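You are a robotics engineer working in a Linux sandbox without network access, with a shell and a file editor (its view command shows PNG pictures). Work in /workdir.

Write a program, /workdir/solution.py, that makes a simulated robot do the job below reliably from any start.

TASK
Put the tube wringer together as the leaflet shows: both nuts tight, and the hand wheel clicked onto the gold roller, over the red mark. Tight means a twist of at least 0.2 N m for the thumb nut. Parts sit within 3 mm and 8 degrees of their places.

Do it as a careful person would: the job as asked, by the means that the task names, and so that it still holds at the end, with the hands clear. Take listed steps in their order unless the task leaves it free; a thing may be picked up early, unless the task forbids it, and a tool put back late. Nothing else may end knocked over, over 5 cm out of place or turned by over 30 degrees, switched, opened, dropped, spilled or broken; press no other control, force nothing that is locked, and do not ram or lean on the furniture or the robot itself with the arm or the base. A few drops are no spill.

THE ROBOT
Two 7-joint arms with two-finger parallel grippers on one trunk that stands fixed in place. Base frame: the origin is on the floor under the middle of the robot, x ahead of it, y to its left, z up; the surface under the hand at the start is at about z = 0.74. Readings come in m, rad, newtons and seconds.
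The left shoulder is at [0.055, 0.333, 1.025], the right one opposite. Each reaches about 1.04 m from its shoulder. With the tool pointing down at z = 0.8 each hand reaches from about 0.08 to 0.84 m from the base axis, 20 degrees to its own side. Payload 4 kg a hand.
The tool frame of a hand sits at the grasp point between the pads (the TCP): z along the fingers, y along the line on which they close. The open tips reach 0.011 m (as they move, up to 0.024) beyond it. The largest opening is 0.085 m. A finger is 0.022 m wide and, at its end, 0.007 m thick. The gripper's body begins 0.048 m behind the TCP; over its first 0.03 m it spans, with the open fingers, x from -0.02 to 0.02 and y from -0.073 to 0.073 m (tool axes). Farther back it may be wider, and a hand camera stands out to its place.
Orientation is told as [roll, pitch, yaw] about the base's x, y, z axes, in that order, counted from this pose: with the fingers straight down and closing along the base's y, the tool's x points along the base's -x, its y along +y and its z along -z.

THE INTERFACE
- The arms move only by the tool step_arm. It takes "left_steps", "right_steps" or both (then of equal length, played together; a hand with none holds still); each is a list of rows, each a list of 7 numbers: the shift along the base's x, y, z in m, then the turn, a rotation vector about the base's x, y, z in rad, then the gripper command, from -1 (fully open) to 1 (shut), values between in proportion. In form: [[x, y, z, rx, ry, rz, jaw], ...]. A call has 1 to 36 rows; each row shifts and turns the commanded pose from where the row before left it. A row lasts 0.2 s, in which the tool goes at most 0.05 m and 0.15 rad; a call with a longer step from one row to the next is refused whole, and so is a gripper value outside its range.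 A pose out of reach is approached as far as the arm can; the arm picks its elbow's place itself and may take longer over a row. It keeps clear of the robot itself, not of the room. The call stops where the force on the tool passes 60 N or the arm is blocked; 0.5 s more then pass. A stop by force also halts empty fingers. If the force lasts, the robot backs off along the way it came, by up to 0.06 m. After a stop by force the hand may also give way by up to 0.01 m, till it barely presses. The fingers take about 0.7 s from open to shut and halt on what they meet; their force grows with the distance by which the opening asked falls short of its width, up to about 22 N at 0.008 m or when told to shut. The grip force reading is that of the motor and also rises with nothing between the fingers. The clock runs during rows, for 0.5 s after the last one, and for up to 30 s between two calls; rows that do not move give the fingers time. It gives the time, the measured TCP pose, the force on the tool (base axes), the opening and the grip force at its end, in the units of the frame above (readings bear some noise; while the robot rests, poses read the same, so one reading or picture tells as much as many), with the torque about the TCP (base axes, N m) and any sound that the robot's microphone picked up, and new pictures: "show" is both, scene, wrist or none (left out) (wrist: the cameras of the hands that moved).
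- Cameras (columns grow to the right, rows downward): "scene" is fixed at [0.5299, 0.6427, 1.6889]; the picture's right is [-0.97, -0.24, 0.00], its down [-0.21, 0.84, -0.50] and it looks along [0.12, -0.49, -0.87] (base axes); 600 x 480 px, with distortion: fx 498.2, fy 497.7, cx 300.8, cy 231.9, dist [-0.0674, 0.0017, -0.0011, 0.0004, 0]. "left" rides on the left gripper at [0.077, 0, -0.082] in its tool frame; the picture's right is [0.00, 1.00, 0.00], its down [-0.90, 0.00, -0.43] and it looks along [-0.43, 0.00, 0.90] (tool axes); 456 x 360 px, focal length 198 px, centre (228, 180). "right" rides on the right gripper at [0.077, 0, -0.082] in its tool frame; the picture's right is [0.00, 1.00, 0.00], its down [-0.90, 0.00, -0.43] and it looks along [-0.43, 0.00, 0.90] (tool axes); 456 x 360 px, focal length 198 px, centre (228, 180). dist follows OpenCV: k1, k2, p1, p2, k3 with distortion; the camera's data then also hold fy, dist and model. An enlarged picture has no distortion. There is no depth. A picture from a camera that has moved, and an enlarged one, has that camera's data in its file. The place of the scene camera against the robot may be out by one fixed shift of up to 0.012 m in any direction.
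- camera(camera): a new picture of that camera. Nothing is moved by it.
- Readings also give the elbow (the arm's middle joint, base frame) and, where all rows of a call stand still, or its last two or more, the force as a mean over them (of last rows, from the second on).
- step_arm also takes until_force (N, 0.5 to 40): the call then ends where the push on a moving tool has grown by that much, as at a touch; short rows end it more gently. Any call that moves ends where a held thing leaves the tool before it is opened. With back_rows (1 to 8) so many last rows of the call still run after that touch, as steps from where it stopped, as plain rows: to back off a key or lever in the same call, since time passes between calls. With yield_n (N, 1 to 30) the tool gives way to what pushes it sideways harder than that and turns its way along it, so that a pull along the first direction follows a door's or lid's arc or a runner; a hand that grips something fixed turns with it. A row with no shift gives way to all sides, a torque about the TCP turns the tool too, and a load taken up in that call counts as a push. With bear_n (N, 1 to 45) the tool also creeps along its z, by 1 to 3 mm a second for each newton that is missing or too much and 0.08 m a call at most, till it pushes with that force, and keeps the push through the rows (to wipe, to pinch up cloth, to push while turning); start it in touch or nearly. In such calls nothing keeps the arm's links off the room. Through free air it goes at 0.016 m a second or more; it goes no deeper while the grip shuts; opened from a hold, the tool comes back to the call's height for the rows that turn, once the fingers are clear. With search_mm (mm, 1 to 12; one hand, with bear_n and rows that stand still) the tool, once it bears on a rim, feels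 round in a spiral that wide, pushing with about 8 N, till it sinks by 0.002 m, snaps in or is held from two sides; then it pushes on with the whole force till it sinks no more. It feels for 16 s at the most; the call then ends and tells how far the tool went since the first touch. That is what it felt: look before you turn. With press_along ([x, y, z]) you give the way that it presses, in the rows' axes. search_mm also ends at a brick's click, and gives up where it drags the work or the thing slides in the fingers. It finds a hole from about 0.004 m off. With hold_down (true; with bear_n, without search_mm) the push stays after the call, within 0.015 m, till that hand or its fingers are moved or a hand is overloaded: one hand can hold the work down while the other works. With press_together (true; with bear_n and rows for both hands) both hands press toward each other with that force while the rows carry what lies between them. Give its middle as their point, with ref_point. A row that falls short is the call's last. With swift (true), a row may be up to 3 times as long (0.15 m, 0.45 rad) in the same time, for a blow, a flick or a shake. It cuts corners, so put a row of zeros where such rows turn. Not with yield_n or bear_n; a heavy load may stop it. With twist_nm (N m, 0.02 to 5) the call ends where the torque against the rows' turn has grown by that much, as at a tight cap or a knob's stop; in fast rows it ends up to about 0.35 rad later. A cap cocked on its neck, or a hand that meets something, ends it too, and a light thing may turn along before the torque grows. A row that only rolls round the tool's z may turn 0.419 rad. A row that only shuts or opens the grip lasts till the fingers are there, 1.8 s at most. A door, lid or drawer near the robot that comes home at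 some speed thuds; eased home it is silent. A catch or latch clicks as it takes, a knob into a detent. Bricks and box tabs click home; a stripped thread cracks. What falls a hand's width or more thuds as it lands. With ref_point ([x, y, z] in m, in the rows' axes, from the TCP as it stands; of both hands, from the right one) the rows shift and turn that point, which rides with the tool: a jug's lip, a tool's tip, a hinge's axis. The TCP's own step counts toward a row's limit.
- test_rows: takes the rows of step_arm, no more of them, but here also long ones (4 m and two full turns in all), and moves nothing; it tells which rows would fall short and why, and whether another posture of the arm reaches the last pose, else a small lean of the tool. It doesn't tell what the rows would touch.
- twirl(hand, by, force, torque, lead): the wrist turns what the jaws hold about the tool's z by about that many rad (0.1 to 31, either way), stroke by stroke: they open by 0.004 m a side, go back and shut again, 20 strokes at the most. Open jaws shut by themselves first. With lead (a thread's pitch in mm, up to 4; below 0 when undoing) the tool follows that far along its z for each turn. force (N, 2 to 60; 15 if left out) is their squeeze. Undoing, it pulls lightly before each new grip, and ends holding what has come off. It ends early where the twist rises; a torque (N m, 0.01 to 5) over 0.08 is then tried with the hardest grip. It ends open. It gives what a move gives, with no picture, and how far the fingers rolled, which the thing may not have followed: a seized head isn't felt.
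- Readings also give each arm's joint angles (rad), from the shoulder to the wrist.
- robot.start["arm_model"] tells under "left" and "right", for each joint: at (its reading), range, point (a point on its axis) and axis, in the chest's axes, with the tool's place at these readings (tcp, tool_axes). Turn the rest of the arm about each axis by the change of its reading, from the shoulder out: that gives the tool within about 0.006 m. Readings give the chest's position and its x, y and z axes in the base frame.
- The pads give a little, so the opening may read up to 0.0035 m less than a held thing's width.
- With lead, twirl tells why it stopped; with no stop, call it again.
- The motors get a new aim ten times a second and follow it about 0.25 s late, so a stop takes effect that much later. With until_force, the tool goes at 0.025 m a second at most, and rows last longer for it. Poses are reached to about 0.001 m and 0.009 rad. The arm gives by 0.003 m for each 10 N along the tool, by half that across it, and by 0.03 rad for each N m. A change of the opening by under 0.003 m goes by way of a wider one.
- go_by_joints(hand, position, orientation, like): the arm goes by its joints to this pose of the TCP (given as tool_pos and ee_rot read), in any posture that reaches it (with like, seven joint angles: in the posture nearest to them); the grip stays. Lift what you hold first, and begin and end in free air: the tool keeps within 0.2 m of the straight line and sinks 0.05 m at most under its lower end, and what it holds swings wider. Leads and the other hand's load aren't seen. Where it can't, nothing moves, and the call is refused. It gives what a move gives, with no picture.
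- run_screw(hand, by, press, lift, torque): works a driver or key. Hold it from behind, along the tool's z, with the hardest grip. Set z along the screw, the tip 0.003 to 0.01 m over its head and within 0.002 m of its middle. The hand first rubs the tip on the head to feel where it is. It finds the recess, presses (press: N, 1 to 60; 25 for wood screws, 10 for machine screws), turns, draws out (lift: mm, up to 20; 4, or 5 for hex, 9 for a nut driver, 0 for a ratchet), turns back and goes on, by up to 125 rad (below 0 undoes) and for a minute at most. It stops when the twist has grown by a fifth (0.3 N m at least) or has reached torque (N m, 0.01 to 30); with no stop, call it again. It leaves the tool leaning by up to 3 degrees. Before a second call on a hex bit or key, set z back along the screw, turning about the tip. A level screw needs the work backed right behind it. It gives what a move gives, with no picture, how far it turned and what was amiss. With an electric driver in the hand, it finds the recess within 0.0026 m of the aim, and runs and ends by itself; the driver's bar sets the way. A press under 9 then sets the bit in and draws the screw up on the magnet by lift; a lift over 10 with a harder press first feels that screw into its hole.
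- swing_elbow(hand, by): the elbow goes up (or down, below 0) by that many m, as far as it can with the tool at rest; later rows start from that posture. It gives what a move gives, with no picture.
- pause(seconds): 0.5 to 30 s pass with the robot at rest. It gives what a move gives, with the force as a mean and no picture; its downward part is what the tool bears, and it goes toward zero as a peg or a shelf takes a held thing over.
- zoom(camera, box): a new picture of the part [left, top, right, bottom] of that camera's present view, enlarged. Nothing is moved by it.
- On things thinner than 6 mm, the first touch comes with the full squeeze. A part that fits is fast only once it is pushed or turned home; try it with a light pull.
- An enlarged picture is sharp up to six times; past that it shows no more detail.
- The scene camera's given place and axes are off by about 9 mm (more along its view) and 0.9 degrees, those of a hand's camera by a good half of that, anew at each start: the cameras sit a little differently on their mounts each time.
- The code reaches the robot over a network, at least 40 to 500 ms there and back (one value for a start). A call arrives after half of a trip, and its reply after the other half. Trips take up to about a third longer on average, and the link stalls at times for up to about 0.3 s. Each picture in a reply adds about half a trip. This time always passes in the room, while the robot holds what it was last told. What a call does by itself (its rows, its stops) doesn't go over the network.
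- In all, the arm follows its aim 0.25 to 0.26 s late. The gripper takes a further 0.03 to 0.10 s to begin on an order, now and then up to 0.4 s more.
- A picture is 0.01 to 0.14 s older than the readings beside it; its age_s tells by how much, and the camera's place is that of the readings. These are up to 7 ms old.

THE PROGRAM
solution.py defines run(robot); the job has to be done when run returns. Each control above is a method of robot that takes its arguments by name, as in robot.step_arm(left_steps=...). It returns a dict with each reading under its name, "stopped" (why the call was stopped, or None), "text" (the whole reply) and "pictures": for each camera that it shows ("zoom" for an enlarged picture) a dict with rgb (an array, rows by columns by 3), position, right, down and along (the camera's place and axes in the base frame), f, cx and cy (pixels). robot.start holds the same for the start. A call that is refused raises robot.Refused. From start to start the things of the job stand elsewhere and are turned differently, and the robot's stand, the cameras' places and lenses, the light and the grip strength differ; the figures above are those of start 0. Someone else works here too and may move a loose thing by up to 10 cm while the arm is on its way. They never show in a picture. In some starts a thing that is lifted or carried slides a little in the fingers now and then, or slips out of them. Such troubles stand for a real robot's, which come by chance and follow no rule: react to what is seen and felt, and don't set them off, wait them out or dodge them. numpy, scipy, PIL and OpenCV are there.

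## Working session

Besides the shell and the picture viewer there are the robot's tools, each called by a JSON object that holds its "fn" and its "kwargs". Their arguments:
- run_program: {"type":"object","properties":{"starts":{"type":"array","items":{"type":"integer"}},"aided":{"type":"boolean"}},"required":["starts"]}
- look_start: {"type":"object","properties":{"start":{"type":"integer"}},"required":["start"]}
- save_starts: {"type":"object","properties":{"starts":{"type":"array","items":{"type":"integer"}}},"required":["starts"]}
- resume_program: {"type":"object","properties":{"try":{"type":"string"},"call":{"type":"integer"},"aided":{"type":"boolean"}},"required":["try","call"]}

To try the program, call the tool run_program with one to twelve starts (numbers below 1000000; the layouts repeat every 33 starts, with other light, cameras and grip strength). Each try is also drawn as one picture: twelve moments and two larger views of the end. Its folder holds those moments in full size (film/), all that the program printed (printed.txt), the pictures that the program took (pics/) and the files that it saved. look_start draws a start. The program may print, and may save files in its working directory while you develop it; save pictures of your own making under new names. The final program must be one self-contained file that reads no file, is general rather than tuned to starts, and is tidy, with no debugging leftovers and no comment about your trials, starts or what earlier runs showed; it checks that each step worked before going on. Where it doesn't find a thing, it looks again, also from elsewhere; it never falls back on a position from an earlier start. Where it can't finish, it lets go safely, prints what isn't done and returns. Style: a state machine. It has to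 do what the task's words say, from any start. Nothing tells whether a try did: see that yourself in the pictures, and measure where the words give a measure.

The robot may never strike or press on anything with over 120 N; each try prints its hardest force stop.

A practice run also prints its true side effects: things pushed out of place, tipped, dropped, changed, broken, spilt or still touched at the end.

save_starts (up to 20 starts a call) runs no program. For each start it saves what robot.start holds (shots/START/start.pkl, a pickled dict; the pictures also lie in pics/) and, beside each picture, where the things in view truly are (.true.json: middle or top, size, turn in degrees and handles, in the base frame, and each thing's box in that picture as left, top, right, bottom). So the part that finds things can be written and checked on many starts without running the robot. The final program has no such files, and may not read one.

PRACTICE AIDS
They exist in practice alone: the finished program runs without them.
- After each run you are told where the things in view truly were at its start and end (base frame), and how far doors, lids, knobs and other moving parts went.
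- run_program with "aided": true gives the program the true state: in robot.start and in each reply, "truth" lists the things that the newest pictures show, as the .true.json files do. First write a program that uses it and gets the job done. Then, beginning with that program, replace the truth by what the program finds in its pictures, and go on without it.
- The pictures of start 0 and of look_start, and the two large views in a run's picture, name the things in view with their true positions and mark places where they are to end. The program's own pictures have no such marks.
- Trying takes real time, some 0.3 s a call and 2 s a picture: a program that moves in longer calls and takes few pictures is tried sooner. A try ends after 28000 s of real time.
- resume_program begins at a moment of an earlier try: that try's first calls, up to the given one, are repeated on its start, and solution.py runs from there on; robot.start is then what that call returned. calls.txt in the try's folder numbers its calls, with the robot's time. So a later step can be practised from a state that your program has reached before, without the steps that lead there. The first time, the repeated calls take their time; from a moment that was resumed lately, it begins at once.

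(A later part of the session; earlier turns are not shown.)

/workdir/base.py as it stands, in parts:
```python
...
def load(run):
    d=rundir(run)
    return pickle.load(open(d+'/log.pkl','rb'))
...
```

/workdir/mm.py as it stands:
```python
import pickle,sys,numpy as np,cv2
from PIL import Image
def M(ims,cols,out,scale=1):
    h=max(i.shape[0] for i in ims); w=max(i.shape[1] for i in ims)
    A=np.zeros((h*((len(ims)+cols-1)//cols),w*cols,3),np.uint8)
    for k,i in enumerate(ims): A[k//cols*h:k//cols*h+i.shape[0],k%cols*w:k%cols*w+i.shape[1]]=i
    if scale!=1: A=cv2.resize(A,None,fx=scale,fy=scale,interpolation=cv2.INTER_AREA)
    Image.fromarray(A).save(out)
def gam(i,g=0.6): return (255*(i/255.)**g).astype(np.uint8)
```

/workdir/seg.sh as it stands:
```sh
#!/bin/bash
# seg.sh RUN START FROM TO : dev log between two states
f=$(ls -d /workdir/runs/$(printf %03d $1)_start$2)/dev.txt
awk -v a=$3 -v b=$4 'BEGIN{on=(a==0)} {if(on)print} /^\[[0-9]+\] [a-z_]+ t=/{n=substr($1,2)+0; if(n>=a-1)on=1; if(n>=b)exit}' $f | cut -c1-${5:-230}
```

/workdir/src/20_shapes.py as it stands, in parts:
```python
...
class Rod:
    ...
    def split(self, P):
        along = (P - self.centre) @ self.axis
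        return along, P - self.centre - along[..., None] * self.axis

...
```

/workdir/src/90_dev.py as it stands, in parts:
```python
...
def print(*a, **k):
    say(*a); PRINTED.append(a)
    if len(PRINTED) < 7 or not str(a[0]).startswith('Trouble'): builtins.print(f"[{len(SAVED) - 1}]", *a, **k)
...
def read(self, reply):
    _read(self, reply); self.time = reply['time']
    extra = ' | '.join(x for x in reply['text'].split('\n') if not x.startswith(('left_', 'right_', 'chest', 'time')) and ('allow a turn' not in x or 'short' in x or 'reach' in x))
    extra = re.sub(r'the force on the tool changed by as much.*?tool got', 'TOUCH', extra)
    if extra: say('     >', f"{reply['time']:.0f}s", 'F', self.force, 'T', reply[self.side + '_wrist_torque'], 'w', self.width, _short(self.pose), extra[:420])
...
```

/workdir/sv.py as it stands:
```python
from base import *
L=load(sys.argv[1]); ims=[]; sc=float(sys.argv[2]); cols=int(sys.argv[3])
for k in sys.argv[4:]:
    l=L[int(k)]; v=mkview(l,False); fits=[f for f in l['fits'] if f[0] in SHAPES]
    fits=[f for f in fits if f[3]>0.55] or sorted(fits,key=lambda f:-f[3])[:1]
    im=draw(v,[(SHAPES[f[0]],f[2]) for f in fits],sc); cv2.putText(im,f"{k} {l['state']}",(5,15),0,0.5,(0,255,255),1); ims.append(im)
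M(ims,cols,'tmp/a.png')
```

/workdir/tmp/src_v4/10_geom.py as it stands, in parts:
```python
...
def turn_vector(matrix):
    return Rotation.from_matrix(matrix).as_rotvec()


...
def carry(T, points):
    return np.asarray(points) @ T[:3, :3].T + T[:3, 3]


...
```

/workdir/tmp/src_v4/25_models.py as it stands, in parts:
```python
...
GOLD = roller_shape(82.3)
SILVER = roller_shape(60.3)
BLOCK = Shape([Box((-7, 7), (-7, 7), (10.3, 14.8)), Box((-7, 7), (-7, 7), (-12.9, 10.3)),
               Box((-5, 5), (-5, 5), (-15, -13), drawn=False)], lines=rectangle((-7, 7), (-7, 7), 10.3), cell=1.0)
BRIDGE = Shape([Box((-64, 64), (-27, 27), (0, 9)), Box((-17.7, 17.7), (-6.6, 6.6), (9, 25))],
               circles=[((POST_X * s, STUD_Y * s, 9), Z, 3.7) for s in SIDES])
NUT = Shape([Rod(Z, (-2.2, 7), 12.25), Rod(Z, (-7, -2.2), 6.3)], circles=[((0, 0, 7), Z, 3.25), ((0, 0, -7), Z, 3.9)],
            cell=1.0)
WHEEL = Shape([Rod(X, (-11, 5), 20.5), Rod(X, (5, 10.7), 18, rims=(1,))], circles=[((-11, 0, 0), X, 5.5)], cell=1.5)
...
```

```bash
cd /workdir && ./seg.sh 15 34 9 22 220
```

```text
    fit#14 FRAME s=0.74 (0.5160,-0.0252,0.7400,-90.1) d=[-0.01 -0.1  -0.  ] [ 0.   -0.   -0.06] [ 0.13 -5.74 -5.06 -5.19 -2.8   5.39]
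[9] calibrate t=184 cpu=1.1 
[9] choose t=184 cpu=1.6 silver roller/0 0.76 (0.5787,-0.2725,0.7609,67.6) right cost 0.63 lean 0/0 spot None
    view#18 true [([0.579, -0.273, 0.761], 120.0)]
    spot#19 0 0.80 (0.5791,-0.2728,0.7609,68.3); 0 0.71 (0.5795,-0.2753,0.7529,68.8)
[10] approach t=192 cpu=0.7 
    feel [ 0.22 -0.21 27.82] -> [ 0.12 -0.31  0.22] F [ 0.4 -0.2 -0.3]
    feel [247.57  63.78 -40.5 ] -> [248.17  64.48 -20.7 ] F [-0.6  0.6 -0.8]
[11] pick t=199 cpu=0.0 w 0.0263 q [-0.14  0.83 -0.42  1.54  0.41  0.86  0.76]
[12] carry_over t=204 cpu=0.1 w 0.0263 q [ 0.3   0.81 -0.53  1.37  0.44  1.08  0.66]
    view#20 true [([0.516, -0.025, 0.843], -59.0)]
    fit#20 SILVER s=0.56 (0.5167,-0.0243,0.8435,89.6) d=[ 0.7  -0.14  0.29] [ 0.    0.48 -0.22] 
    fit#20 SILVER s=0.66 (0.5166,-0.0223,0.8457,89.7) d=[ 2.69 -0.06  2.47] [-0.   -0.69 -0.16] 
     > 208s F [-0.7  0.8  0.8] T [-0.07, 0.02, -0.06] w 0.0263 (0.5162,-0.0280,0.8502,90.1) stopped in row 6 (right hand): TOUCH
    feel [-0.15  0.37 36.33] -> [-0.12  0.28 33.32] F [-0.7  0.8  0.8]
    view#21 true [([0.516, -0.028, 0.841], -66.0)]
    fit#21 SILVER s=0.66 (0.5159,-0.0252,0.8431,90.0) d=[0.34 0.02 0.18] [-0.    0.02  0.  ] 
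    fit#21 SILVER s=0.64 (0.5159,-0.0255,0.8429,90.0) d=[0.01 0.01 0.01] [0.   0.08 0.01] 
     > 212s F [ 0.1 -0.2  0.4] T [0.0, 0.01, 0.0] w 0.0263 (0.5161,-0.0283,0.8503,90.1) stopped in row 5 (right hand): TOUCH
    feel [-0.5   0.3  36.13] -> [-0.26  0.1  33.62] F [ 0.1 -0.2  0.4]
     > 219s F [-0.7 -1.6  0.9] T [0.02, 0.04, -0.02] w 0.0263 (0.5154,-0.0245,0.8187,90.4) the right tool went since the first touch: [-0.0005, 0.0035, -0.0315] | stopped in row 3 (right hand): it sank and bears again, o
    view#22 true [([0.516, -0.024, 0.841], 6.0)]
    fit#22 SILVER s=0.65 (0.5161,-0.0210,0.8437,90.2) d=[-0.02  0.    0.14] [-0.   -0.2  -0.02] 
    fit#22 SILVER s=0.66 (0.5161,-0.0212,0.8437,90.2) d=[-0.16 -0.    0.13] [-0.   -0.23 -0.02] 
     > 224s F [ 0.  -1.   0.1] T [-0.02, 0.01, 0.01] w 0.0263 (0.5160,-0.0282,0.8503,90.0) stopped in row 5 (right hand): TOUCH
    feel [-0.29 -0.13 35.74] -> [-0.26  0.07 33.74] F [ 0.  -1.   0.1]
     > 232s F [ 0.6 -1.1  1. ] T [-0.09, -0.02, -0.01] w 0.0263 (0.5155,-0.0253,0.8186,90.1) the right tool went since the first touch: [-0.0008, 0.0027, -0.0314] | stopped in row 3 (right hand): it sank and bears again,
    view#23 true [([0.515, -0.024, 0.841], 11.0)]
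    fit#23 SILVER s=0.67 (0.5148,-0.0215,0.8438,90.0) d=[0.01 0.   0.13] [ 0.   -0.23 -0.02] 
    fit#23 SILVER s=0.68 (0.5148,-0.0213,0.8441,90.0) d=[0.26 0.01 0.45] [-0.   -0.44 -0.01] 
     > 237s F [-0.4 -0.3 -1.2] T [-0.05, 0.01, -0.01] w 0.0263 (0.5160,-0.0280,0.8497,89.9) stopped in row 6 (right hand): TOUCH
    feel [-0.24 -0.21 35.66] -> [-0.32  0.07 33.24] F [-0.4 -0.3 -1.2]
     > 244s F [ 0.8 -0.3  0. ] T [-0.05, 0.0, 0.02] w 0.0263 (0.5151,-0.0245,0.8183,90.2) the right tool went since the first touch: [-0.0009, 0.0032, -0.0313] | stopped in row 3 (right hand): it sank and bears again, or
[13] insert t=246 cpu=0.8 
Trouble: the silver roller does not go in
[14] recover t=246 cpu=0.0 
    feel [-4.51  0.02 42.4 ] -> [-4.21 -0.01 47.3 ] F [ 0.   0.  -1.1]
[15] put_back t=247 cpu=0.2 
    view#24 true [([0.364, -0.222, 0.766], 104.0)]
    fit#24 SILVER s=0.62 (0.3639,-0.2250,0.7678,-90.0) d=[-0.44 -0.09 -0.06] [0.   0.19 0.06] 
    fit#24 SILVER s=0.55 (0.3639,-0.2220,0.7653,-90.0) d=[-3.47 -0.12 -2.5 ] [0.   1.19 0.05] 
     > 259s F [ 0.3 -0.4  0.6] T [-0.05, 0.01, 0.03] w 0.0263 (0.3664,-0.2222,0.7710,-90.1) stopped in row 7 (right hand): TOUCH
    feel [ 0.3  -0.16 20.1 ] -> [ 0.6   0.04 11.  ] F [ 0.3 -0.4  0.6]
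[16] set_down t=262 cpu=0.2 
[17] choose t=262 cpu=0.5 silver roller/0 0.76 (0.3657,-0.2250,0.7529,-90.1) right cost 0.20 lean 0/0 spot None
    view#25 true [([0.366, -0.222, 0.753], 90.0)]
    spot#26 0 0.83 (0.3662,-0.2224,0.7529,89.8); 0 0.67 (0.3639,-0.2239,0.7609,89.5)
[18] approach t=266 cpu=0.8 
    feel [-0.2   0.33 28.62] -> [-0.8   0.23 -0.58] F [ 0.  -0.3  0.5]
    feel [ 197.42 -149.18  -48.5 ] -> [ 197.52 -149.14  -28.4 ] F [-0.1 -0.6 -0.7]
[19] pick t=273 cpu=0.0 w 0.0262 q [ 0.47  0.52  0.18  2.24 -0.23  0.4  -1.68]
[20] carry_over t=278 cpu=0.0 w 0.0262 q [ 0.71  0.74  0.23  1.41 -0.18  1.02 -2.02]
    view#27 true [([0.516, -0.026, 0.843], 9.0)]
    fit#27 SILVER s=0.55 (0.5158,-0.0269,0.8431,-90.0) d=[ 0.14 -0.02  0.14] [0.  0.4 0. ] 
    fit#27 SILVER s=0.56 (0.5158,-0.0271,0.8434,-90.0) d=[ 0.36 -0.03  0.42] [-0.    0.27  0.  ] 
     > 286s F [0.1 0.3 0. ] T [0.06, 0.0, 0.02] w 0.0262 (0.5159,-0.0247,0.8184,-90.1) stopped in row 22 (right hand): TOUCH
    feel [-0.31  0.32 36.33] -> [-0.34 -0.08 -0.57] F [0.1 0.3 0. ]
[21] insert t=286 cpu=0.2 
     > 293s F [-0.5  0.6  0.1] T [0.01, -0.02, -0.01] w 0.0 (0.5166,-0.0255,0.8376,-90.1) stopped in row 12 (right hand): TOUCH
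    feel [-0.18  0.63 25.35] -> [0.62 0.53 7.65] F [-0.5  0.6  0.1]
[22] press_home t=294 cpu=0.0 
```

```bash
cd /workdir && cat > slid.py <<'EOF'
import glob,re,sys
import numpy as np
for d in sorted(glob.glob('runs/%03d_start*'%int(sys.argv[1]))):
    L=open(d+'/dev.txt').read().split('\n')
    for i,l in enumerate(L[:-1]):
        m=re.match(r'\s+fit#(\d+) (\w+) s=([\d.]+) \((.*?)\) d=\[(.*?)\] \[(.*?)\]',l); n=re.match(r'\s+fit#(\d+) (\w+) s=([\d.]+) \((.*?)\) d=\[(.*?)\] \[(.*?)\]',L[i+1])
        p=re.match(r'\s+fit#(\d+)',L[i-1])
        if m and n and m[1]==n[1] and m[2]!='FRAME' and not (p and p[1]==m[1]):
            df=np.array(m[5].split(),float); ds=np.array(n[5].split(),float)
            if float(n[3])>float(m[3])+0.04 or np.abs(df).max()>1.2:
                t=next((x for x in L[i-1:i-3:-1] if 'true' in x),'')
                f=next((x for x in L[i+1:i+8] if x.strip().startswith('feel')),'')
                print(d[-2:],m[2],m[1],'firm',m[3],df,'slid',n[3],ds,n[6].split()[1], '|',m[4],'|',n[4],'|',t.split('true')[-1][:75],'|',f.strip()[4:52])
EOF
python3 slid.py 15
```

```text
34 SILVER 20 firm 0.56 [ 0.7  -0.14  0.29] slid 0.66 [ 2.69 -0.06  2.47] -0.69 | 0.5167,-0.0243,0.8435,89.6 | 0.5166,-0.0223,0.8457,89.7 |  [([0.516, -0.025, 0.843], -59.0)] |  [-0.15  0.37 36.33] -> [-0.12  0.28 33.32] F [-
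34 BLOCK 30 firm 0.71 [0.74 0.07 0.22] slid 0.80 [1.67 0.08 1.47] 0.55 | 0.5175,0.0248,0.8446,0.0 | 0.5185,0.0248,0.8459,-0.0 |  [([0.517, 0.025, 0.845], 180.0), ([0.368, -0.053, 0.755], -20.0)] |  [-0.94 -0.03 17.87] -> [-0.54  0.57 14.47] F [ 
34 BLOCK 46 firm 0.79 [ 0.37  0.05 -0.41] slid 0.89 [-1.73  0.05 -0.45] 10.44 | 0.3650,-0.0252,0.7689,-89.9 | 0.3650,-0.0231,0.7689,-89.8 |  [([0.516, 0.026, 0.821], 180.0), ([0.365, -0.024, 0.77], -90.0)] |  [ 0.58 -0.01 20.61] -> [-0.52 -0.51  7.31] F [-
34 BLOCK 49 firm 0.60 [-0.07 -0.14  0.41] slid 0.74 [ 1.14 -0.11  2.11] 0.96 | 0.5161,-0.0765,0.8447,-0.5 | 0.5173,-0.0765,0.8464,-0.5 |  [([0.516, 0.026, 0.821], 180.0), ([0.516, -0.076, 0.846], -1.0)] |  [-0.22 -0.25 17.08] -> [0.25 0.76 0.19] F [-1.1
35 BLOCK 23 firm 0.74 [ 0.67 -0.06  0.18] slid 0.80 [ 1.43 -0.06  1.2 ] 0.77 | 0.6157,0.0756,0.8446,0.2 | 0.6165,0.0757,0.8457,0.2 |  [([0.616, 0.076, 0.844], 0.0), ([0.733, 0.022, 0.755], -156.0)] |  [ 0.11  0.47 17.98] -> [-0.39  0.39 -0.32] F [-
35 BLOCK 65 firm 0.69 [ 2.48  0.73 -0.3 ] slid 0.69 [2.72 0.74 0.14] 1.3 | 0.6183,-0.0255,0.8453,0.1 | 0.6185,-0.0255,0.8457,0.1 |  [([0.616, 0.076, 0.821], 0.0), ([0.617, -0.025, 0.841], 179.0)] |  [ 0.62 -0.21 18.3 ] -> [-0.28  0.49 18.57] F [-
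35 BLOCK 68 firm 0.49 [-0.03 -0.25 -0.18] slid 0.54 [ 0.06 -0.08  2.96] 3.71 | 0.6176,-0.0248,0.8395,-0.2 | 0.6177,-0.0246,0.8427,-0.4 |  [([0.616, 0.076, 0.821], 0.0), ([0.614, -0.025, 0.835], -179.0)] |  [-0.76  1.   18.48] -> [-0.73  2.21 12.1 ] F [ 
35 BLOCK 69 firm 0.67 [-1.89  0.17  0.21] slid 0.62 [-2.17  0.14 -1.81] 2.24 | 0.5061,-0.1230,0.7702,-89.4 | 0.5060,-0.1227,0.7682,-89.4 |  [([0.616, 0.076, 0.821], 0.0), ([0.506, -0.12, 0.766], 91.0)] |  [ 0.2   0.15 20.34] -> [ 0.8  -1.05 12.84] F [0
35 WHEEL 97 firm 0.52 [ 0.04 -0.07  1.41] slid 0.56 [ 0.42 -0.09  1.82] -1.51 | 0.6160,-0.0762,0.7751,-89.6 | 0.6160,-0.0766,0.7755,-90.1 |  [([0.616, -0.076, 0.775], -180.0)] |  [16.86 -0.17 -0.67] -> [-1.33  0.58 -0.19] F [-
37 SILVER 16 firm 0.53 [0.43 0.05 0.13] slid 0.64 [2.66 0.14 2.41] -0.96 | 0.5652,0.0248,0.8431,-89.7 | 0.5653,0.0225,0.8454,-89.7 |  [([0.565, 0.025, 0.843], -178.0)] |  [-0.06 -0.35 36.44] -> [ 0.73  0.25 28.64] F [-
37 SILVER 17 firm 0.63 [-1.98  0.03  0.84] slid 0.58 [-1.82 -0.05 -0.77] 7.64 | 0.5664,0.0264,0.8450,-90.0 | 0.5663,0.0262,0.8434,-90.2 |  [([0.566, 0.027, 0.843], 114.0)] |  [-0.17 -0.23 36.51] -> [0.54 0.11 4.02] F [ 0.2
39 GOLD 13 firm 0.66 [0.3  0.02 0.71] slid 0.74 [ 0.75 -0.02  2.25] -2.21 | 0.5673,0.0270,0.8446,-89.7 | 0.5673,0.0265,0.8461,-89.7 |  [([0.567, 0.016, 0.844], 153.0)] |  [-0.05 -0.09 61.44] -> [ 0.29 -0.03  1.64] F [-
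39 BLOCK 19 firm 0.72 [-0.    0.01  0.25] slid 0.78 [ 0.79 -0.03  1.48] 0.45 | 0.5673,0.0760,0.8452,0.2 | 0.5681,0.0759,0.8465,0.2 |  [([0.567, 0.076, 0.845], 90.0), ([0.685, 0.166, 0.755], 137.0)] |  [-0.42  0.98 17.25] -> [-0.62  0.03 14.05] F [0
39 BLOCK 20 firm 0.74 [ 0.14 -0.01  0.19] slid 0.79 [ 0.85 -0.04  1.28] 0.63 | 0.5671,0.0761,0.8457,-0.3 | 0.5678,0.0760,0.8468,-0.3 |  [([0.566, 0.076, 0.845], 90.0), ([0.685, 0.166, 0.755], 137.0)] |  [-0.01 -0.08 17.04] -> [-0.21  0.03 -0.26] F [1
40 BLOCK 35 firm 0.53 [ 0.28 -0.08 -1.09] slid 0.62 [ 0.98 -0.07 -0.96] -1.76 | 0.4643,-0.0745,0.7682,89.8 | 0.4643,-0.0738,0.7683,89.9 |  [([0.616, 0.026, 0.821], -90.0), ([0.464, -0.075, 0.769], 90.0)] |  [ 0.7   0.46 19.56] -> [1.3  0.76 7.36] F [-1.2
41 SILVER 16 firm 0.64 [-1.1   0.03  0.51] slid 0.70 [-0.66  0.04  1.56] -1.74 | 0.4893,-0.5237,0.8442,-134.5 | 0.4890,-0.5240,0.8452,-134.4 |  [([0.489, -0.524, 0.844], 151.0)] |  [-0.28 -0.13 36.11] -> [0.58 0.03 0.12] F [ 0.2
41 BLOCK 19 firm 0.73 [0.3  0.08 0.22] slid 0.80 [1.01 0.12 1.13] 0.71 | 0.5258,-0.4871,0.8448,-44.8 | 0.5263,-0.4875,0.8457,-44.8 |  [([0.526, -0.487, 0.845], -135.0), ([0.55, -0.293, 0.755], 132.0)] |  [-0.11  0.47 17.62] -> [-0.36  0.64 -0.48] F [-
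41 BLOCK 22 firm 0.68 [0.07 0.13 0.28] slid 0.76 [0.99 0.17 1.48] 1.22 | 0.4530,-0.5594,0.8447,-44.6 | 0.4537,-0.5601,0.8459,-44.6 |  [([0.525, -0.488, 0.821], -135.0), ([0.453, -0.559, 0.845], 46.0)] |  [-0.02 -0.57 17.41] -> [0.12 0.56 0.61] F [ 1. 
42 BLOCK 19 firm 0.72 [ 0.68 -0.03  0.1 ] slid 0.79 [ 1.46 -0.02  1.35] 1.01 | 0.6649,0.0761,0.8448,-0.0 | 0.6657,0.0761,0.8460,-0.0 |  [([0.665, 0.077, 0.845], 0.0), ([0.722, 0.202, 0.755], -43.0)] |  [-0.44  0.02 17.99] -> [-0.54  0.53 -0.5 ] F [-
43 SILVER 16 firm 0.59 [-1.9  -0.03  0.31] slid 0.59 [-2.12 -0.02  0.23] 0.79 | 0.5649,-0.0717,0.8447,-89.7 | 0.5649,-0.0715,0.8447,-89.7 |  [([0.566, -0.071, 0.845], 48.0)] |  [-0.43 -0.28 35.59] -> [ 0.35  0.06 -0.5 ] F [1
45 BLOCK 39 firm 0.54 [-0.4  -0.06 -0.4 ] slid 0.67 [-0.32 -0.08 -0.37] -3.28 | 0.7156,0.1746,0.7694,90.4 | 0.7156,0.1747,0.7694,90.4 |  [([0.616, 0.026, 0.821], -90.0), ([0.715, 0.175, 0.771], 91.0)] |  [-0.7   0.3  20.15] -> [0.6  0.4  6.75] F [ 0.4
45 BLOCK 42 firm 0.75 [ 0.34 -0.12  0.21] slid 0.80 [ 0.98 -0.14  1.07] 0.19 | 0.6157,-0.0749,0.8444,-179.7 | 0.6150,-0.0749,0.8452,-179.7 |  [([0.616, 0.026, 0.821], -90.0), ([0.616, -0.075, 0.844], -180.0)] |  [-0.19  0.13 17.51] -> [ 0.96 -0.75 13.91] F [ 
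45 BLOCK 43 firm 0.75 [ 0.18 -0.01  0.2 ] slid 0.80 [ 0.79 -0.02  1.04] 0.46 | 0.6168,-0.0762,0.8452,-179.7 | 0.6162,-0.0762,0.8460,-179.7 |  [([0.616, 0.026, 0.821], -90.0), ([0.617, -0.076, 0.845], -180.0)] |  [ 0.25 -0.09 17.61] -> [-0.15 -0.36 14.71] F [-
46 BLOCK 20 firm 0.75 [0.68 0.13 0.12] slid 0.80 [1.38 0.15 1.16] 0.2 | 0.4174,0.1259,0.8456,0.3 | 0.4181,0.1259,0.8466,0.3 |  [([0.577, 0.109, 0.755], -133.0), ([0.417, 0.126, 0.845], -180.0)] |  [-0.04 -0.43 17.32] -> [ 0.01  0.77 13.82] F [0
```

```bash
cd /workdir && ./seg.sh 15 35 28 60 200 | grep -v "^    fit#"
```

```text
    view#27 true [([0.616, 0.076, 0.821], 0.0), ([0.616, -0.026, 0.821], 180.0)]
[28] survey t=344 cpu=58.6 thumb nut/0 1.11 (0.5044,0.0452,0.7470,-0.0); thumb nut/0 1.07 (0.4957,-0.0241,0.7470,-0.0); bridge/0 0.87 (0.5746,0.3121,0.7400,148.3); hand wheel/0 0.74 (0.7030,-0.1699,0.
    spot#33 0 0.55 (0.5771,-0.0572,0.7566,85.4); 0 0.54 (0.5768,-0.0489,0.7685,86.2); 0 0.54 (0.5764,-0.0476,0.7760,90.7); 0 0.51 (0.5772,-0.0481,0.7737,90.9)
    spot#35 0 0.52 (0.6380,0.0627,0.7820,10.3); 1 0.48 (0.6367,0.0354,0.7998,92.7); 1 0.48 (0.6351,0.0542,0.8080,87.9); 1 0.48 (0.6378,0.0265,0.8419,88.8)
[29] search_frame t=375 cpu=48.4 thumb nut/0 1.11 (0.5044,0.0452,0.7470,-0.0); thumb nut/0 1.07 (0.4957,-0.0241,0.7470,-0.0); bridge/0 0.87 (0.5746,0.3121,0.7400,148.3); hand wheel/0 0.74 (0.7030,-0.1
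[30] choose t=375 cpu=1.9 pressure block/0 0.57 (0.5759,-0.0575,0.7630,0.3) left cost 0.54 lean 6/6 spot None
    spot#38 0 0.44 (0.5894,-0.0770,0.7755,91.0); 0 0.41 (0.5788,-0.0621,0.7640,0.5); 0 0.34 (0.5980,-0.0493,0.7396,89.4); 0 0.32 (0.5791,-0.0355,0.7550,3.8)
[31] approach t=414 cpu=3.3 
Trouble: the pressure block is not where it was seen
[32] recover t=426 cpu=0.0 
[33] survey t=489 cpu=57.8 thumb nut/0 1.09 (0.4954,-0.0237,0.7470,-0.0); thumb nut/0 1.08 (0.5043,0.0456,0.7470,0.0); bridge/0 0.85 (0.5746,0.3111,0.7400,148.3); hand wheel/0 0.78 (0.7034,-0.1698,0.7
    spot#46 0 0.50 (0.6378,0.0565,0.8137,14.5); 1 0.48 (0.6366,0.0276,0.8411,89.1); 0 0.47 (0.6389,0.0581,0.7932,11.5); 0 0.47 (0.6407,0.0577,0.8108,2.4)
    spot#48 0 0.57 (0.5767,-0.0488,0.7700,88.4); 0 0.56 (0.5771,-0.0572,0.7575,87.4); 0 0.53 (0.5769,-0.0481,0.7760,90.7); 0 0.52 (0.5774,-0.0483,0.7730,90.5)
[34] search_frame t=514 cpu=45.6 thumb nut/0 1.09 (0.4954,-0.0237,0.7470,-0.0); thumb nut/0 1.08 (0.5043,0.0456,0.7470,0.0); bridge/0 0.85 (0.5746,0.3111,0.7400,148.3); hand wheel/0 0.78 (0.7034,-0.16
[35] choose t=514 cpu=0.7 pressure block/0 0.54 (0.8288,-0.0417,0.7550,78.5) left cost 1.24 lean 30/30 spot None
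    spot#50 0 0.60 (0.8307,-0.0402,0.7613,81.8); 0 0.58 (0.8307,-0.0403,0.7579,81.3); 1 0.51 (0.8316,-0.0320,0.7442,-98.2); 1 0.50 (0.8319,-0.0325,0.7550,-96.8)
[36] approach t=551 cpu=4.6 
     > 559s F [-0.1  0.8 -0.4] T [-0.04, 0.01, 0.02] w 0.0315 (0.8206,-0.0379,0.7926,-7.8) stopped in row 6 (left hand): TOUCH
    feel [-12.65   4.22  23.87] -> [-3.15  0.72  4.97] F [-0.1  0.8 -0.4]
[37] pick t=559 cpu=0.0 w 0.0315 q [ 0.43  1.28 -0.28  0.58  0.53  0.85 -0.57]
Trouble: the fingers met something on the way to the pressure block
[38] recover t=567 cpu=0.0 
[39] survey t=632 cpu=57.7 thumb nut/0 1.09 (0.5045,0.0452,0.7470,0.0); thumb nut/0 1.08 (0.4958,-0.0240,0.7470,-0.0); bridge/0 0.84 (0.5744,0.3110,0.7400,148.3); hand wheel/0 0.79 (0.7032,-0.1695,0.7
    spot#57 0 0.63 (0.6178,-0.0264,0.8209,4.0); 0 0.63 (0.6179,-0.0263,0.8209,3.7); 0 0.62 (0.6167,-0.0240,0.8209,6.4); 1 0.58 (0.5976,0.0051,0.7480,-91.9)
    spot#59 0 0.55 (0.6543,-0.0622,0.7560,0.1); 0 0.54 (0.6548,-0.0605,0.7630,-1.2); 0 0.53 (0.6545,-0.0585,0.7700,4.4); 0 0.52 (0.6545,-0.0596,0.7684,5.1)
[40] search_frame t=655 cpu=43.7 thumb nut/0 1.09 (0.5045,0.0452,0.7470,0.0); thumb nut/0 1.08 (0.4958,-0.0240,0.7470,-0.0); bridge/0 0.84 (0.5744,0.3110,0.7400,148.3); hand wheel/0 0.79 (0.7032,-0.16
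[41] choose t=655 cpu=2.2 pressure block/0 0.63 (0.6178,-0.0264,0.8209,4.0) left cost 0.33 lean 8/0 spot None
    spot#62 0 0.55 (0.6142,-0.0282,0.8206,-4.0); 0 0.53 (0.6159,-0.0265,0.8213,-0.6); 0 0.52 (0.6224,-0.0229,0.8508,3.0); 0 0.51 (0.6224,-0.0229,0.8516,0.7)
[42] approach t=693 cpu=8.2 
[43] choose t=693 cpu=1.3 pressure block/0 0.63 (0.6142,-0.0282,0.8206,-4.0) left cost 0.48 lean 8/6 spot None
    spot#64 0 0.61 (0.6160,-0.0265,0.8263,1.2); 0 0.57 (0.6267,-0.0216,0.8476,0.9); 0 0.55 (0.6008,-0.0219,0.8136,0.5); 0 0.52 (0.6061,-0.0218,0.8206,0.5)
[44] approach t=706 cpu=7.9 
    feel [ 4.86  2.24 26.58] -> [ 0.16 -1.26  0.08] F [ 0.4 -0.3 -0.1]
    feel [-0.25  0.19  4.88] -> [-0.95 -0.21 24.88] F [-0.1 -0.6 -0.6]
[45] pick t=721 cpu=0.0 w 0.014 q [ 0.46  1.28 -0.27  0.22  0.09  1.81 -0.58]
[46] carry_over t=724 cpu=0.0 w 0.014 q [ 0.52  0.93 -0.19  0.97  0.23  1.18 -0.7 ]
    view#65 true [([0.616, 0.076, 0.821], 0.0), ([0.617, -0.025, 0.841], 179.0)]
     > 728s F [-0.7 -0.1  0.9] T [-0.04, 0.01, 0.01] w 0.014 (0.6118,-0.0268,0.8684,-0.4) stopped in row 4 (left hand): TOUCH
    feel [ 0.62 -0.21 18.3 ] -> [-0.28  0.49 18.57] F [-0.7 -0.1  0.9]
    view#66 true [([0.616, 0.076, 0.821], 0.0), ([0.616, -0.026, 0.84], 179.0)]
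     > 733s F [-1.9 -0.5  1.6] T [-0.03, 0.07, 0.01] w 0.014 (0.6105,-0.0273,0.8679,-0.6) stopped in row 5 (left hand): TOUCH
    feel [-0.12 -0.51 18.15] -> [ 0.09 -0.66 18.17] F [-1.9 -0.5  1.6]
     > 750s F [ 0.1 -0.5  0.1] T [-0.06, 0.09, -0.02] w 0.014 (0.6076,-0.0248,0.8640,0.2) the left tool went since the first touch: [-0.0034, 0.0026, -0.0039] | stopped in row 3 (left hand): it sank a
    view#67 true [([0.616, 0.076, 0.821], 0.0), ([0.612, -0.025, 0.84], -180.0)]
     > 754s F [-0.4 -0.8  1.1] T [0.03, 0.0, 0.01] w 0.014 (0.6107,-0.0268,0.8675,-0.5) stopped in row 4 (left hand): TOUCH
    feel [-0.29  0.   18.25] -> [-0.41 -0.81 17.93] F [-0.4 -0.8  1.1]
     > 771s F [-1.5 -3.1  6. ] T [-0.11, 0.14, 0.0] w 0.014 (0.6137,-0.0247,0.8617,0.1) the left tool went since the first touch: [0.0026, 0.0024, -0.0058]
    view#68 true [([0.616, 0.076, 0.821], 0.0), ([0.614, -0.025, 0.835], -179.0)]
     > 776s F [ 0.2 -0.2  0.2] T [-0.03, 0.04, -0.05] w 0.014 (0.6136,-0.0269,0.8618,0.4) stopped in row 8 (left hand): TOUCH
    feel [-0.76  1.   18.48] -> [-0.73  2.21 12.1 ] F [ 0.2 -0.2  0.2]
     > 783s F [ 0.7 -1.  -0.7] T [-0.03, 0.09, 0.01] w 0.014 (0.6156,-0.0277,0.8558,-0.0) the left tool went since the first touch: [0.0025, -0.0006, -0.0059] | stopped in row 3 (left hand): it sank a
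[47] insert t=784 cpu=0.8 
Trouble: the pressure block does not go in
[48] recover t=784 cpu=0.0 
    feel [-1.56  4.63 23.36] -> [ 0.21  4.46 29.06] F [ 0.1 -0.7  0.8]
[49] put_back t=786 cpu=0.2 
    view#69 true [([0.616, 0.076, 0.821], 0.0), ([0.506, -0.12, 0.766], 91.0)]
     > 795s F [0.6 0.6 0.9] T [0.01, -0.01, 0.0] w 0.014 (0.5053,-0.1247,0.7880,-89.9) stopped in row 8 (left hand): TOUCH
    feel [ 0.2   0.15 20.34] -> [ 0.8  -1.05 12.84] F [0.6 0.6 0.9]
[50] set_down t=798 cpu=0.2 
[51] choose t=805 cpu=1.3 pressure block/0 0.63 (0.5060,-0.1254,0.7550,-89.9) right cost 0.38 lean 0/0 spot None
    view#70 true [([0.616, 0.076, 0.821], 0.0), ([0.507, -0.125, 0.755], 90.0)]
    spot#71 0 0.86 (0.5066,-0.1248,0.7550,0.3); 0 0.83 (0.5065,-0.1247,0.7550,0.6); 1 0.61 (0.5064,-0.1224,0.7470,91.2); 1 0.61 (0.5068,-0.1276,0.7550,90.3)
[52] approach t=811 cpu=2.4 
    feel [ 1.03  1.05 28.43] -> [-0.07 -0.95  0.13] F [ 0.3 -0.4  0.4]
    feel [  98.34 -109.03  -66.4 ] -> [  98.64 -108.78  -45.  ] F [0.  0.7 0.5]
[53] pick t=820 cpu=0.0 w 0.0142 q [ 0.45  0.71  0.03  1.68 -0.02  0.75 -1.98]
[54] carry_over t=825 cpu=0.0 w 0.0142 q [ 0.37  0.95 -0.32  0.96  0.27  1.27 -0.65]
    view#72 true [([0.616, 0.076, 0.821], 0.0), ([0.615, -0.027, 0.843], -180.0)]
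     > 832s F [0.1 0.  1. ] T [0.01, 0.0, -0.04] w 0.0142 (0.6164,-0.0264,0.8630,-0.1) stopped in row 6 (right hand): TOUCH
    feel [ 0.66 -0.3  16.71] -> [ 0.36  0.4  14.21] F [0.1 0.  1. ]
    view#73 true [([0.616, 0.076, 0.821], 0.0), ([0.617, -0.026, 0.845], -180.0)]
     > 840s F [ 1.2 -0.5  1.8] T [0.01, -0.06, 0.02] w 0.0142 (0.6158,-0.0261,0.8485,0.2) stopped in row 14 (right hand): TOUCH
    feel [-0.23 -0.58 17.43] -> [-0.01  0.32 -0.07] F [ 1.2 -0.5  1.8]
[55] insert t=840 cpu=0.3 
     > 847s F [ 0.3 -0.1  1.3] T [0.01, -0.03, 0.01] w 0.0 (0.6166,-0.0254,0.8597,-0.1) stopped in row 13 (right hand): TOUCH
    feel [ 0.    0.31 24.28] -> [0.6  0.81 7.78] F [ 0.3 -0.1  1.3]
[56] press_home t=849 cpu=0.0 
[57] choose t=854 cpu=0.5 bridge/0 0.84 (0.5744,0.3110,0.7400,148.3) left cost 0.27 lean 0/0 spot None
    view#74 true [([0.575, 0.311, 0.752], -32.0)]
    view#75 true [([0.574, 0.256, 0.752], -30.0)]
    spot#75 
[58] approach t=859 cpu=0.3 
Trouble: the bridge is not where it was seen
[59] recover t=866 cpu=0.0 
    view#76 true [([0.574, 0.255, 0.752], -30.0)]
[60] survey t=925 cpu=51.2 thumb nut/0 1.11 (0.5045,0.0450,0.7470,-0.0); thumb nut/0 1.07 (0.4957,-0.0242,0.7470,-0.0); bridge/0 0.87 (0.5730,0.2550,0.7400,150.0); hand wheel/0 0.74 (0.7033,-0.1695,0.
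```

```bash
cd /workdir && cat > slid2.py <<'EOF'
from base import *
OFF=dict(GOLD=(0.011,0,0),BRIDGE=(0,0,0.0125),SILVER=(0,0,0),BLOCK=(0,0,0),NUT=(0,0,0),WHEEL=(0,0,0))
NAME=dict(GOLD='gold',BRIDGE='bridge',SILVER='silver',BLOCK='block',NUT='nut',WHEEL='wheel')
R={}
for run in sys.argv[1:]:
  for d in sorted(glob.glob('runs/%03d_start*'%int(run))):
    L=pickle.load(open(d+'/log.pkl','rb'))
    for i,l in enumerate(L):
        if l['state'] in('insert','set_down','carry_over') and L[i-1]['state']=='approach' and len(l['fits'])>=2 and l['truth']:
            n,T0,T1,s1=l['fits'][0]; _,_,T2,s2=l['fits'][1]
            c=[np.array(t['centre']) for t in l['truth'] if NAME[n] in t['name']]
            if not c: continue
            p0,p1,p2=(carry(T,OFF[n]) for T in (T0,T1,T2)); c=min(c,key=lambda x:np.linalg.norm(x-p0)); A=l['tool'][:3,:3].T*1000
            R.setdefault(n,[]).append(np.r_[A@(c-p0),A@(c-p1),A@(c-p2)])
            if np.abs(A@(c-p0))[[0,2]].max()>1.8: print(d[5:],i,n,l['state'],'true-pred',np.round(A@(c-p0),1),'true-firm %.2f'%s1,np.round(A@(c-p1),1),'true-slid %.2f'%s2,np.round(A@(c-p2),1),'pitch %.1f'%np.degrees(turn_vector(l['tool'][:3,:3].T@T2[:3,:3]@T0[:3,:3].T@l['tool'][:3,:3])[1]))
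np.set_printoptions(precision=1)
for n,r in R.items():
    r=np.array(r); print(n,len(r),'median',np.median(r,0),'rms',np.sqrt((r**2).mean(0)))
EOF
python3 slid2.py 13 14 15
```

```text
013_start0 26 SILVER insert true-pred [-3.9  0.3  1.4] true-firm 0.60 [-2.4  0.2  1.6] true-slid 0.65 [ 0.8  0.4 -1.9] pitch -1.6
014_start2 31 GOLD insert true-pred [-20.3   0.4  -4.1] true-firm 0.43 [-20.4   0.8  -4. ] true-slid 0.54 [-23.    0.4   3.7] pitch 7.7
014_start7 231 WHEEL set_down true-pred [ 6.5  0.6 -1.6] true-firm 0.43 [ 5.1  1.  -1.8] true-slid 0.63 [ 1.2  0.6 -1. ] pitch 17.7
015_start35 65 BLOCK insert true-pred [ 0.8 -1.2  4.7] true-firm 0.69 [-1.7 -0.5  4.2] true-slid 0.69 [-2.  -0.5  4.6] pitch -1.3
015_start43 16 SILVER insert true-pred [-2.6 -1.1 -0.6] true-firm 0.59 [-0.7 -1.1 -0.3] true-slid 0.59 [-0.5 -1.1 -0.3] pitch -0.8
GOLD 23 median [-0.3 -0.1 -0.2 -0.1 -0.1  0.1 -0.3 -0.1  0.6] rms [4.3 0.4 1.  4.3 0.4 1.  4.8 0.4 1.4]
SILVER 22 median [-0.3  0.1 -0.3 -0.3  0.1  0.  -0.6  0.1  0.1] rms [1.1 0.4 0.5 0.8 0.4 0.5 1.2 0.4 1.3]
BLOCK 45 median [-0.1 -0.  -0.1 -0.3 -0.1  0.1 -1.  -0.1  0.9] rms [0.7 0.4 0.8 0.7 0.3 0.8 1.3 0.3 1.3]
BRIDGE 18 median [ 0.2 -0.2 -0.1  0.2 -0.2  0.5  0.1 -0.2  0.7] rms [0.4 0.3 0.4 0.4 0.3 0.6 0.4 0.3 0.8]
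NUT 39 median [ 0.   0.  -0.1  0.2 -0.   0.1 -0.4 -0.   0.8] rms [0.5 0.3 0.5 0.4 0.3 0.5 0.7 0.3 1. ]
WHEEL 21 median [-0.2 -0.2  0.1  0.3 -0.2  0.1  0.3 -0.2 -0.1] rms [1.5 0.5 0.7 1.2 0.5 0.7 2.2 0.5 1.6]
```

```bash
cd /workdir && for a in "34 30 46" "40 16 24" "40 45 52" "40 63 78" "45 22 30"; do set -- $a; echo "=== $a"; ./seg.sh 15 $1 $2 $3 210 | grep -v "^    fit#\|^    feel\|spot#"; done
```

```text
=== 34 30 46
    view#32 true [([0.516, 0.026, 0.821], 180.0), ([0.368, -0.053, 0.755], -20.0)]
[30] approach t=343 cpu=0.6 
[31] pick t=351 cpu=0.0 w 0.0137 q [ 0.47  0.64 -0.37  1.94  0.37  0.63  0.14]
     > 354s F [-0.3  0.6  0.4] T [-0.05, 0.0, 0.03] w 0.0001 (0.4500,-0.0649,0.8598,31.6) stopped in row 10 (right hand): the held thing left the tool; the commanded pose is now the measured one
[32] carry_over t=354 cpu=0.0 w 0.0001 q [ 0.43  0.61 -0.24  1.69  0.16  0.87 -0.18]
Trouble: the part left the fingers
[33] recover t=361 cpu=0.0 
    view#34 true [([0.516, 0.026, 0.821], 180.0), ([0.379, -0.025, 0.747], -65.0)]
[34] survey t=426 cpu=60.6 thumb nut/0 1.02 (0.5904,-0.0126,0.7470,0.0); thumb nut/0 1.01 (0.6345,-0.0620,0.7470,-0.0); bridge/0 0.89 (0.4582,0.2057,0.7400,84.1); pressure block/1 0.85 (0.3785,-0.0264,0.7470,11
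[35] search_frame t=451 cpu=46.4 thumb nut/0 1.02 (0.5904,-0.0126,0.7470,0.0); thumb nut/0 1.01 (0.6345,-0.0620,0.7470,-0.0); bridge/0 0.89 (0.4582,0.2057,0.7400,84.1); pressure block/1 0.85 (0.3785,-0.0264,0.7
[36] choose t=451 cpu=6.8 pressure block/1 0.85 (0.3785,-0.0264,0.7470,114.4) right cost 2.91 lean 40/50 spot pressure block/0 1.00 (0.3660,-0.0250,0.7550,-90.1)
[37] approach t=486 cpu=3.0 
[38] pick t=495 cpu=0.0 w 0.0139 q [ 0.81  1.06 -0.59  1.47  0.94  1.5   0.25]
    view#46 true [([0.516, 0.026, 0.821], 180.0), ([0.365, -0.024, 0.77], -90.0)]
     > 503s F [-0.7  0.9  0.6] T [0.02, 0.03, 0.02] w 0.0139 (0.3654,-0.0448,0.7723,89.9) stopped in row 9 (right hand): TOUCH
[39] set_down t=505 cpu=0.2 
[40] choose t=512 cpu=1.2 pressure block/0 0.85 (0.3660,-0.0250,0.7550,-90.1) left cost 0.38 lean 0/0 spot None
    view#47 true [([0.516, 0.026, 0.821], 180.0), ([0.366, -0.03, 0.755], -90.0)]
[41] approach t=518 cpu=2.9 
[42] pick t=527 cpu=0.0 w 0.0139 q [ 0.47  0.79 -0.63  1.73  0.61  0.81  0.16]
[43] carry_over t=532 cpu=0.1 w 0.0139 q [ 0.61  0.88 -0.27  1.09  0.23  1.2  -0.86]
    view#49 true [([0.516, 0.026, 0.821], 180.0), ([0.516, -0.076, 0.846], -1.0)]
     > 541s F [-1.1  0.5  0.9] T [0.03, -0.03, -0.01] w 0.0139 (0.5151,-0.0764,0.8470,0.2) stopped in row 14 (left hand): TOUCH
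[44] insert t=541 cpu=0.2 
     > 548s F [-0.3  0.2  1. ] T [0.02, 0.0, 0.01] w 0.0 (0.5157,-0.0768,0.8597,0.1) stopped in row 12 (left hand): TOUCH
[45] press_home t=549 cpu=0.0 
[46] choose t=549 cpu=0.9 bridge/0 0.89 (0.4582,0.2057,0.7400,84.1) left cost 0.07 lean 0/0 spot None
=== 40 16 24
    view#17 true [([0.412, -0.044, 0.755], 132.0), ([0.529, -0.079, 0.755], -33.0)]
[16] approach t=218 cpu=0.5 
[17] pick t=227 cpu=0.0 w 0.0138 q [ 0.17  0.87 -0.57  1.5   0.54  0.93  0.09]
     > 229s F [0.2 0.6 1.6] T [-0.04, 0.0, 0.03] w 0.0001 (0.5747,-0.0218,0.8620,26.8) stopped in row 9 (right hand): the held thing left the tool; the commanded pose is now the measured one
[18] carry_over t=229 cpu=0.1 w 0.0001 q [ 0.33  0.9  -0.45  1.14  0.37  1.18 -0.3 ]
Trouble: the part left the fingers
[19] recover t=238 cpu=0.0 
    view#19 true [([0.412, -0.044, 0.755], 132.0), ([0.522, -0.051, 0.747], -156.0)]
[20] survey t=302 cpu=53.4 thumb nut/0 1.05 (0.7527,0.0996,0.7470,-0.0); thumb nut/0 1.05 (0.7757,0.1625,0.7470,-0.0); bridge/0 0.85 (0.6246,0.2141,0.7400,172.8); pressure block/1 0.82 (0.5218,-0.0516,0.7470,10
[21] search_frame t=328 cpu=43.4 thumb nut/0 1.05 (0.7527,0.0996,0.7470,-0.0); thumb nut/0 1.05 (0.7757,0.1625,0.7470,-0.0); pressure block/1 0.88 (0.5223,-0.0517,0.7480,105.7); bridge/0 0.85 (0.6246,0.2141,0.7
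[22] choose t=328 cpu=1.9 pressure block/0 0.63 (0.4124,-0.0439,0.7550,41.0) right cost 0.50 lean 0/0 spot None
[23] approach t=366 cpu=3.7 
[24] pick t=380 cpu=0.0 w 0.0139 q [ 0.4   0.7  -0.42  1.8   0.41  0.72 -0.32]
=== 40 45 52
    view#46 true [([0.753, 0.1, 0.747], 101.0), ([0.776, 0.163, 0.747], -7.0)]
[45] approach t=590 cpu=0.6 
[46] pick t=600 cpu=0.0 w 0.0251 q [ 0.23  1.33 -0.54  0.41  0.52  1.41  0.27]
     > 603s F [-0.9 -1.2  0.6] T [0.06, -0.01, -0.03] w 0.0 (0.6790,0.0642,0.9049,-35.4) stopped in row 12 (left hand): the held thing left the tool; the commanded pose is now the measured one
[47] carry_over t=603 cpu=0.1 w 0.0 q [ 0.22  1.02 -0.57  0.77  0.48  1.38  0.01]
Trouble: the part left the fingers
[48] recover t=610 cpu=0.0 
    view#48 true [([0.734, 0.053, 0.747], 0.0), ([0.776, 0.163, 0.747], -7.0)]
[49] survey t=658 cpu=35.1 thumb nut/0 1.05 (0.7337,0.0522,0.7470,0.0); thumb nut/0 1.04 (0.7761,0.1623,0.7470,-0.0); hand wheel/0 0.80 (0.7679,-0.2080,0.7688,-91.8)
[50] search_frame t=689 cpu=53.2 thumb nut/0 1.05 (0.7337,0.0522,0.7470,0.0); thumb nut/0 1.04 (0.7761,0.1623,0.7470,-0.0); hand wheel/0 0.80 (0.7679,-0.2080,0.7688,-91.8)
[51] choose t=728 cpu=5.9 thumb nut/0 1.05 (0.7337,0.0522,0.7470,0.0) left cost 1.09 lean 3/3 spot None
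[52] approach t=736 cpu=5.1 
=== 40 63 78
    view#65 true [([0.734, 0.053, 0.747], 0.0), ([0.597, 0.026, 0.853], -63.0)]
[63] approach t=1085 cpu=10.1 
[64] pick t=1108 cpu=0.1 w 0.0261 q [-0.02  1.44 -0.83  0.71 -0.06  0.96  1.52]
     > 1110s F [-0.3 -0.1  1.2] T [-0.07, -0.03, 0.03] w 0.0003 (0.7349,0.0393,0.8972,89.5) stopped in row 8 (right hand): the held thing left the tool; the commanded pose is now the measured one
[65] set_down t=1110 cpu=0.0 
Trouble: the part left the fingers
[66] recover t=1118 cpu=0.0 
    view#67 true [([0.731, 0.054, 0.747], -5.0), ([0.597, 0.026, 0.853], -63.0)]
[67] survey t=1166 cpu=36.1 thumb nut/2 1.07 (0.7304,0.0538,0.7470,180.0); hand wheel/0 0.77 (0.7679,-0.2086,0.7688,-91.2)
[68] search_frame t=1188 cpu=61.6 thumb nut/2 1.07 (0.7304,0.0538,0.7470,180.0); hand wheel/0 0.77 (0.7679,-0.2086,0.7688,-91.2)
[69] choose t=1225 cpu=2.4 thumb nut/2 1.07 (0.7304,0.0538,0.7470,180.0) left cost 3.40 lean 50/40 spot thumb nut/1 1.00 (0.7161,0.1749,0.7524,-90.0)
[70] approach t=1233 cpu=4.2 
[71] pick t=1245 cpu=0.0 w 0.0253 q [-0.2   1.39 -0.77  0.82 -0.14  1.02  1.66]
     > 1249s F [-0.5  0.3  0.1] T [0.01, -0.01, 0.01] w 0.0 (0.7234,0.1334,0.8226,1.6) stopped in row 17 (left hand): the held thing left the tool; the commanded pose is now the measured one
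[72] set_down t=1249 cpu=0.1 
Trouble: the part left the fingers
[73] recover t=1257 cpu=0.0 
    view#79 true [([0.664, 0.094, 0.747], 112.0), ([0.597, 0.026, 0.853], -63.0)]
[74] survey t=1308 cpu=38.7 thumb nut/0 1.01 (0.6638,0.0939,0.7470,0.0); hand wheel/0 0.84 (0.7676,-0.2085,0.7688,-92.2)
[75] search_frame t=1338 cpu=81.2 thumb nut/0 1.01 (0.6638,0.0939,0.7470,0.0); hand wheel/0 0.84 (0.7676,-0.2085,0.7688,-92.2)
[76] choose t=1338 cpu=6.2 thumb nut/0 1.01 (0.6638,0.0939,0.7470,0.0) right cost 0.95 lean 3/3 spot None
[77] approach t=1377 cpu=12.0 
[78] pick t=1398 cpu=0.0 w 0.0248 q [ 0.55  1.34 -0.38  0.35  0.37  1.42  0.02]
=== 45 22 30
[21] choose t=316 cpu=2.0 pressure block/0 0.84 (0.8366,0.2769,0.7550,47.6) left cost 1.93 lean 18/18 spot None
    view#25 true [([0.616, 0.026, 0.821], -90.0), ([0.836, 0.277, 0.755], -40.0)]
[22] approach t=326 cpu=0.4 
[23] pick t=335 cpu=0.0 w 0.014 q [-0.15  1.26 -0.59  0.59  0.39  1.11  0.57]
     > 339s F [ 0.3 -1.7  0.8] T [0.19, -0.04, 0.07] w 0.0 (0.7731,0.1858,0.9229,-29.1) heard: thud, thud | stopped in row 14 (left hand): the held thing left the tool; the commanded pose is now the measured on
[24] carry_over t=339 cpu=0.0 w 0.0 q [-0.03  0.95 -0.5   0.89  0.36  1.07  0.16]
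Trouble: the part left the fingers
[25] recover t=346 cpu=0.0 
    view#27 true [([0.616, 0.026, 0.821], -90.0), ([0.744, 0.3, 0.747], 52.0)]
[26] survey t=415 cpu=60.6 thumb nut/0 1.12 (0.7402,0.0746,0.7470,-0.0); thumb nut/0 1.08 (0.5107,-0.0304,0.7470,-0.0); pressure block/1 0.92 (0.7455,0.2996,0.7470,147.1); bridge/0 0.89 (0.4893,0.2458,0.7400,11
[27] search_frame t=453 cpu=46.6 thumb nut/0 1.12 (0.7402,0.0746,0.7470,-0.0); thumb nut/0 1.08 (0.5107,-0.0304,0.7470,-0.0); pressure block/1 0.92 (0.7455,0.2996,0.7470,147.1); bridge/0 0.89 (0.4893,0.2458,0.7
[28] choose t=493 cpu=11.6 pressure block/1 0.92 (0.7455,0.2996,0.7470,147.1) left cost 3.09 lean 55/35 spot pressure block/0 1.00 (0.7161,0.1750,0.7550,-89.9)
[29] approach t=500 cpu=4.4 
[30] pick t=511 cpu=0.0 w 0.0143 q [-0.8   1.3  -0.96  1.72 -0.18 -0.14  1.43]
```

```bash
cd /workdir && python3 sv.py 15:35 1 3 49 50 38 61 62 64
```

```text
(no output)
```

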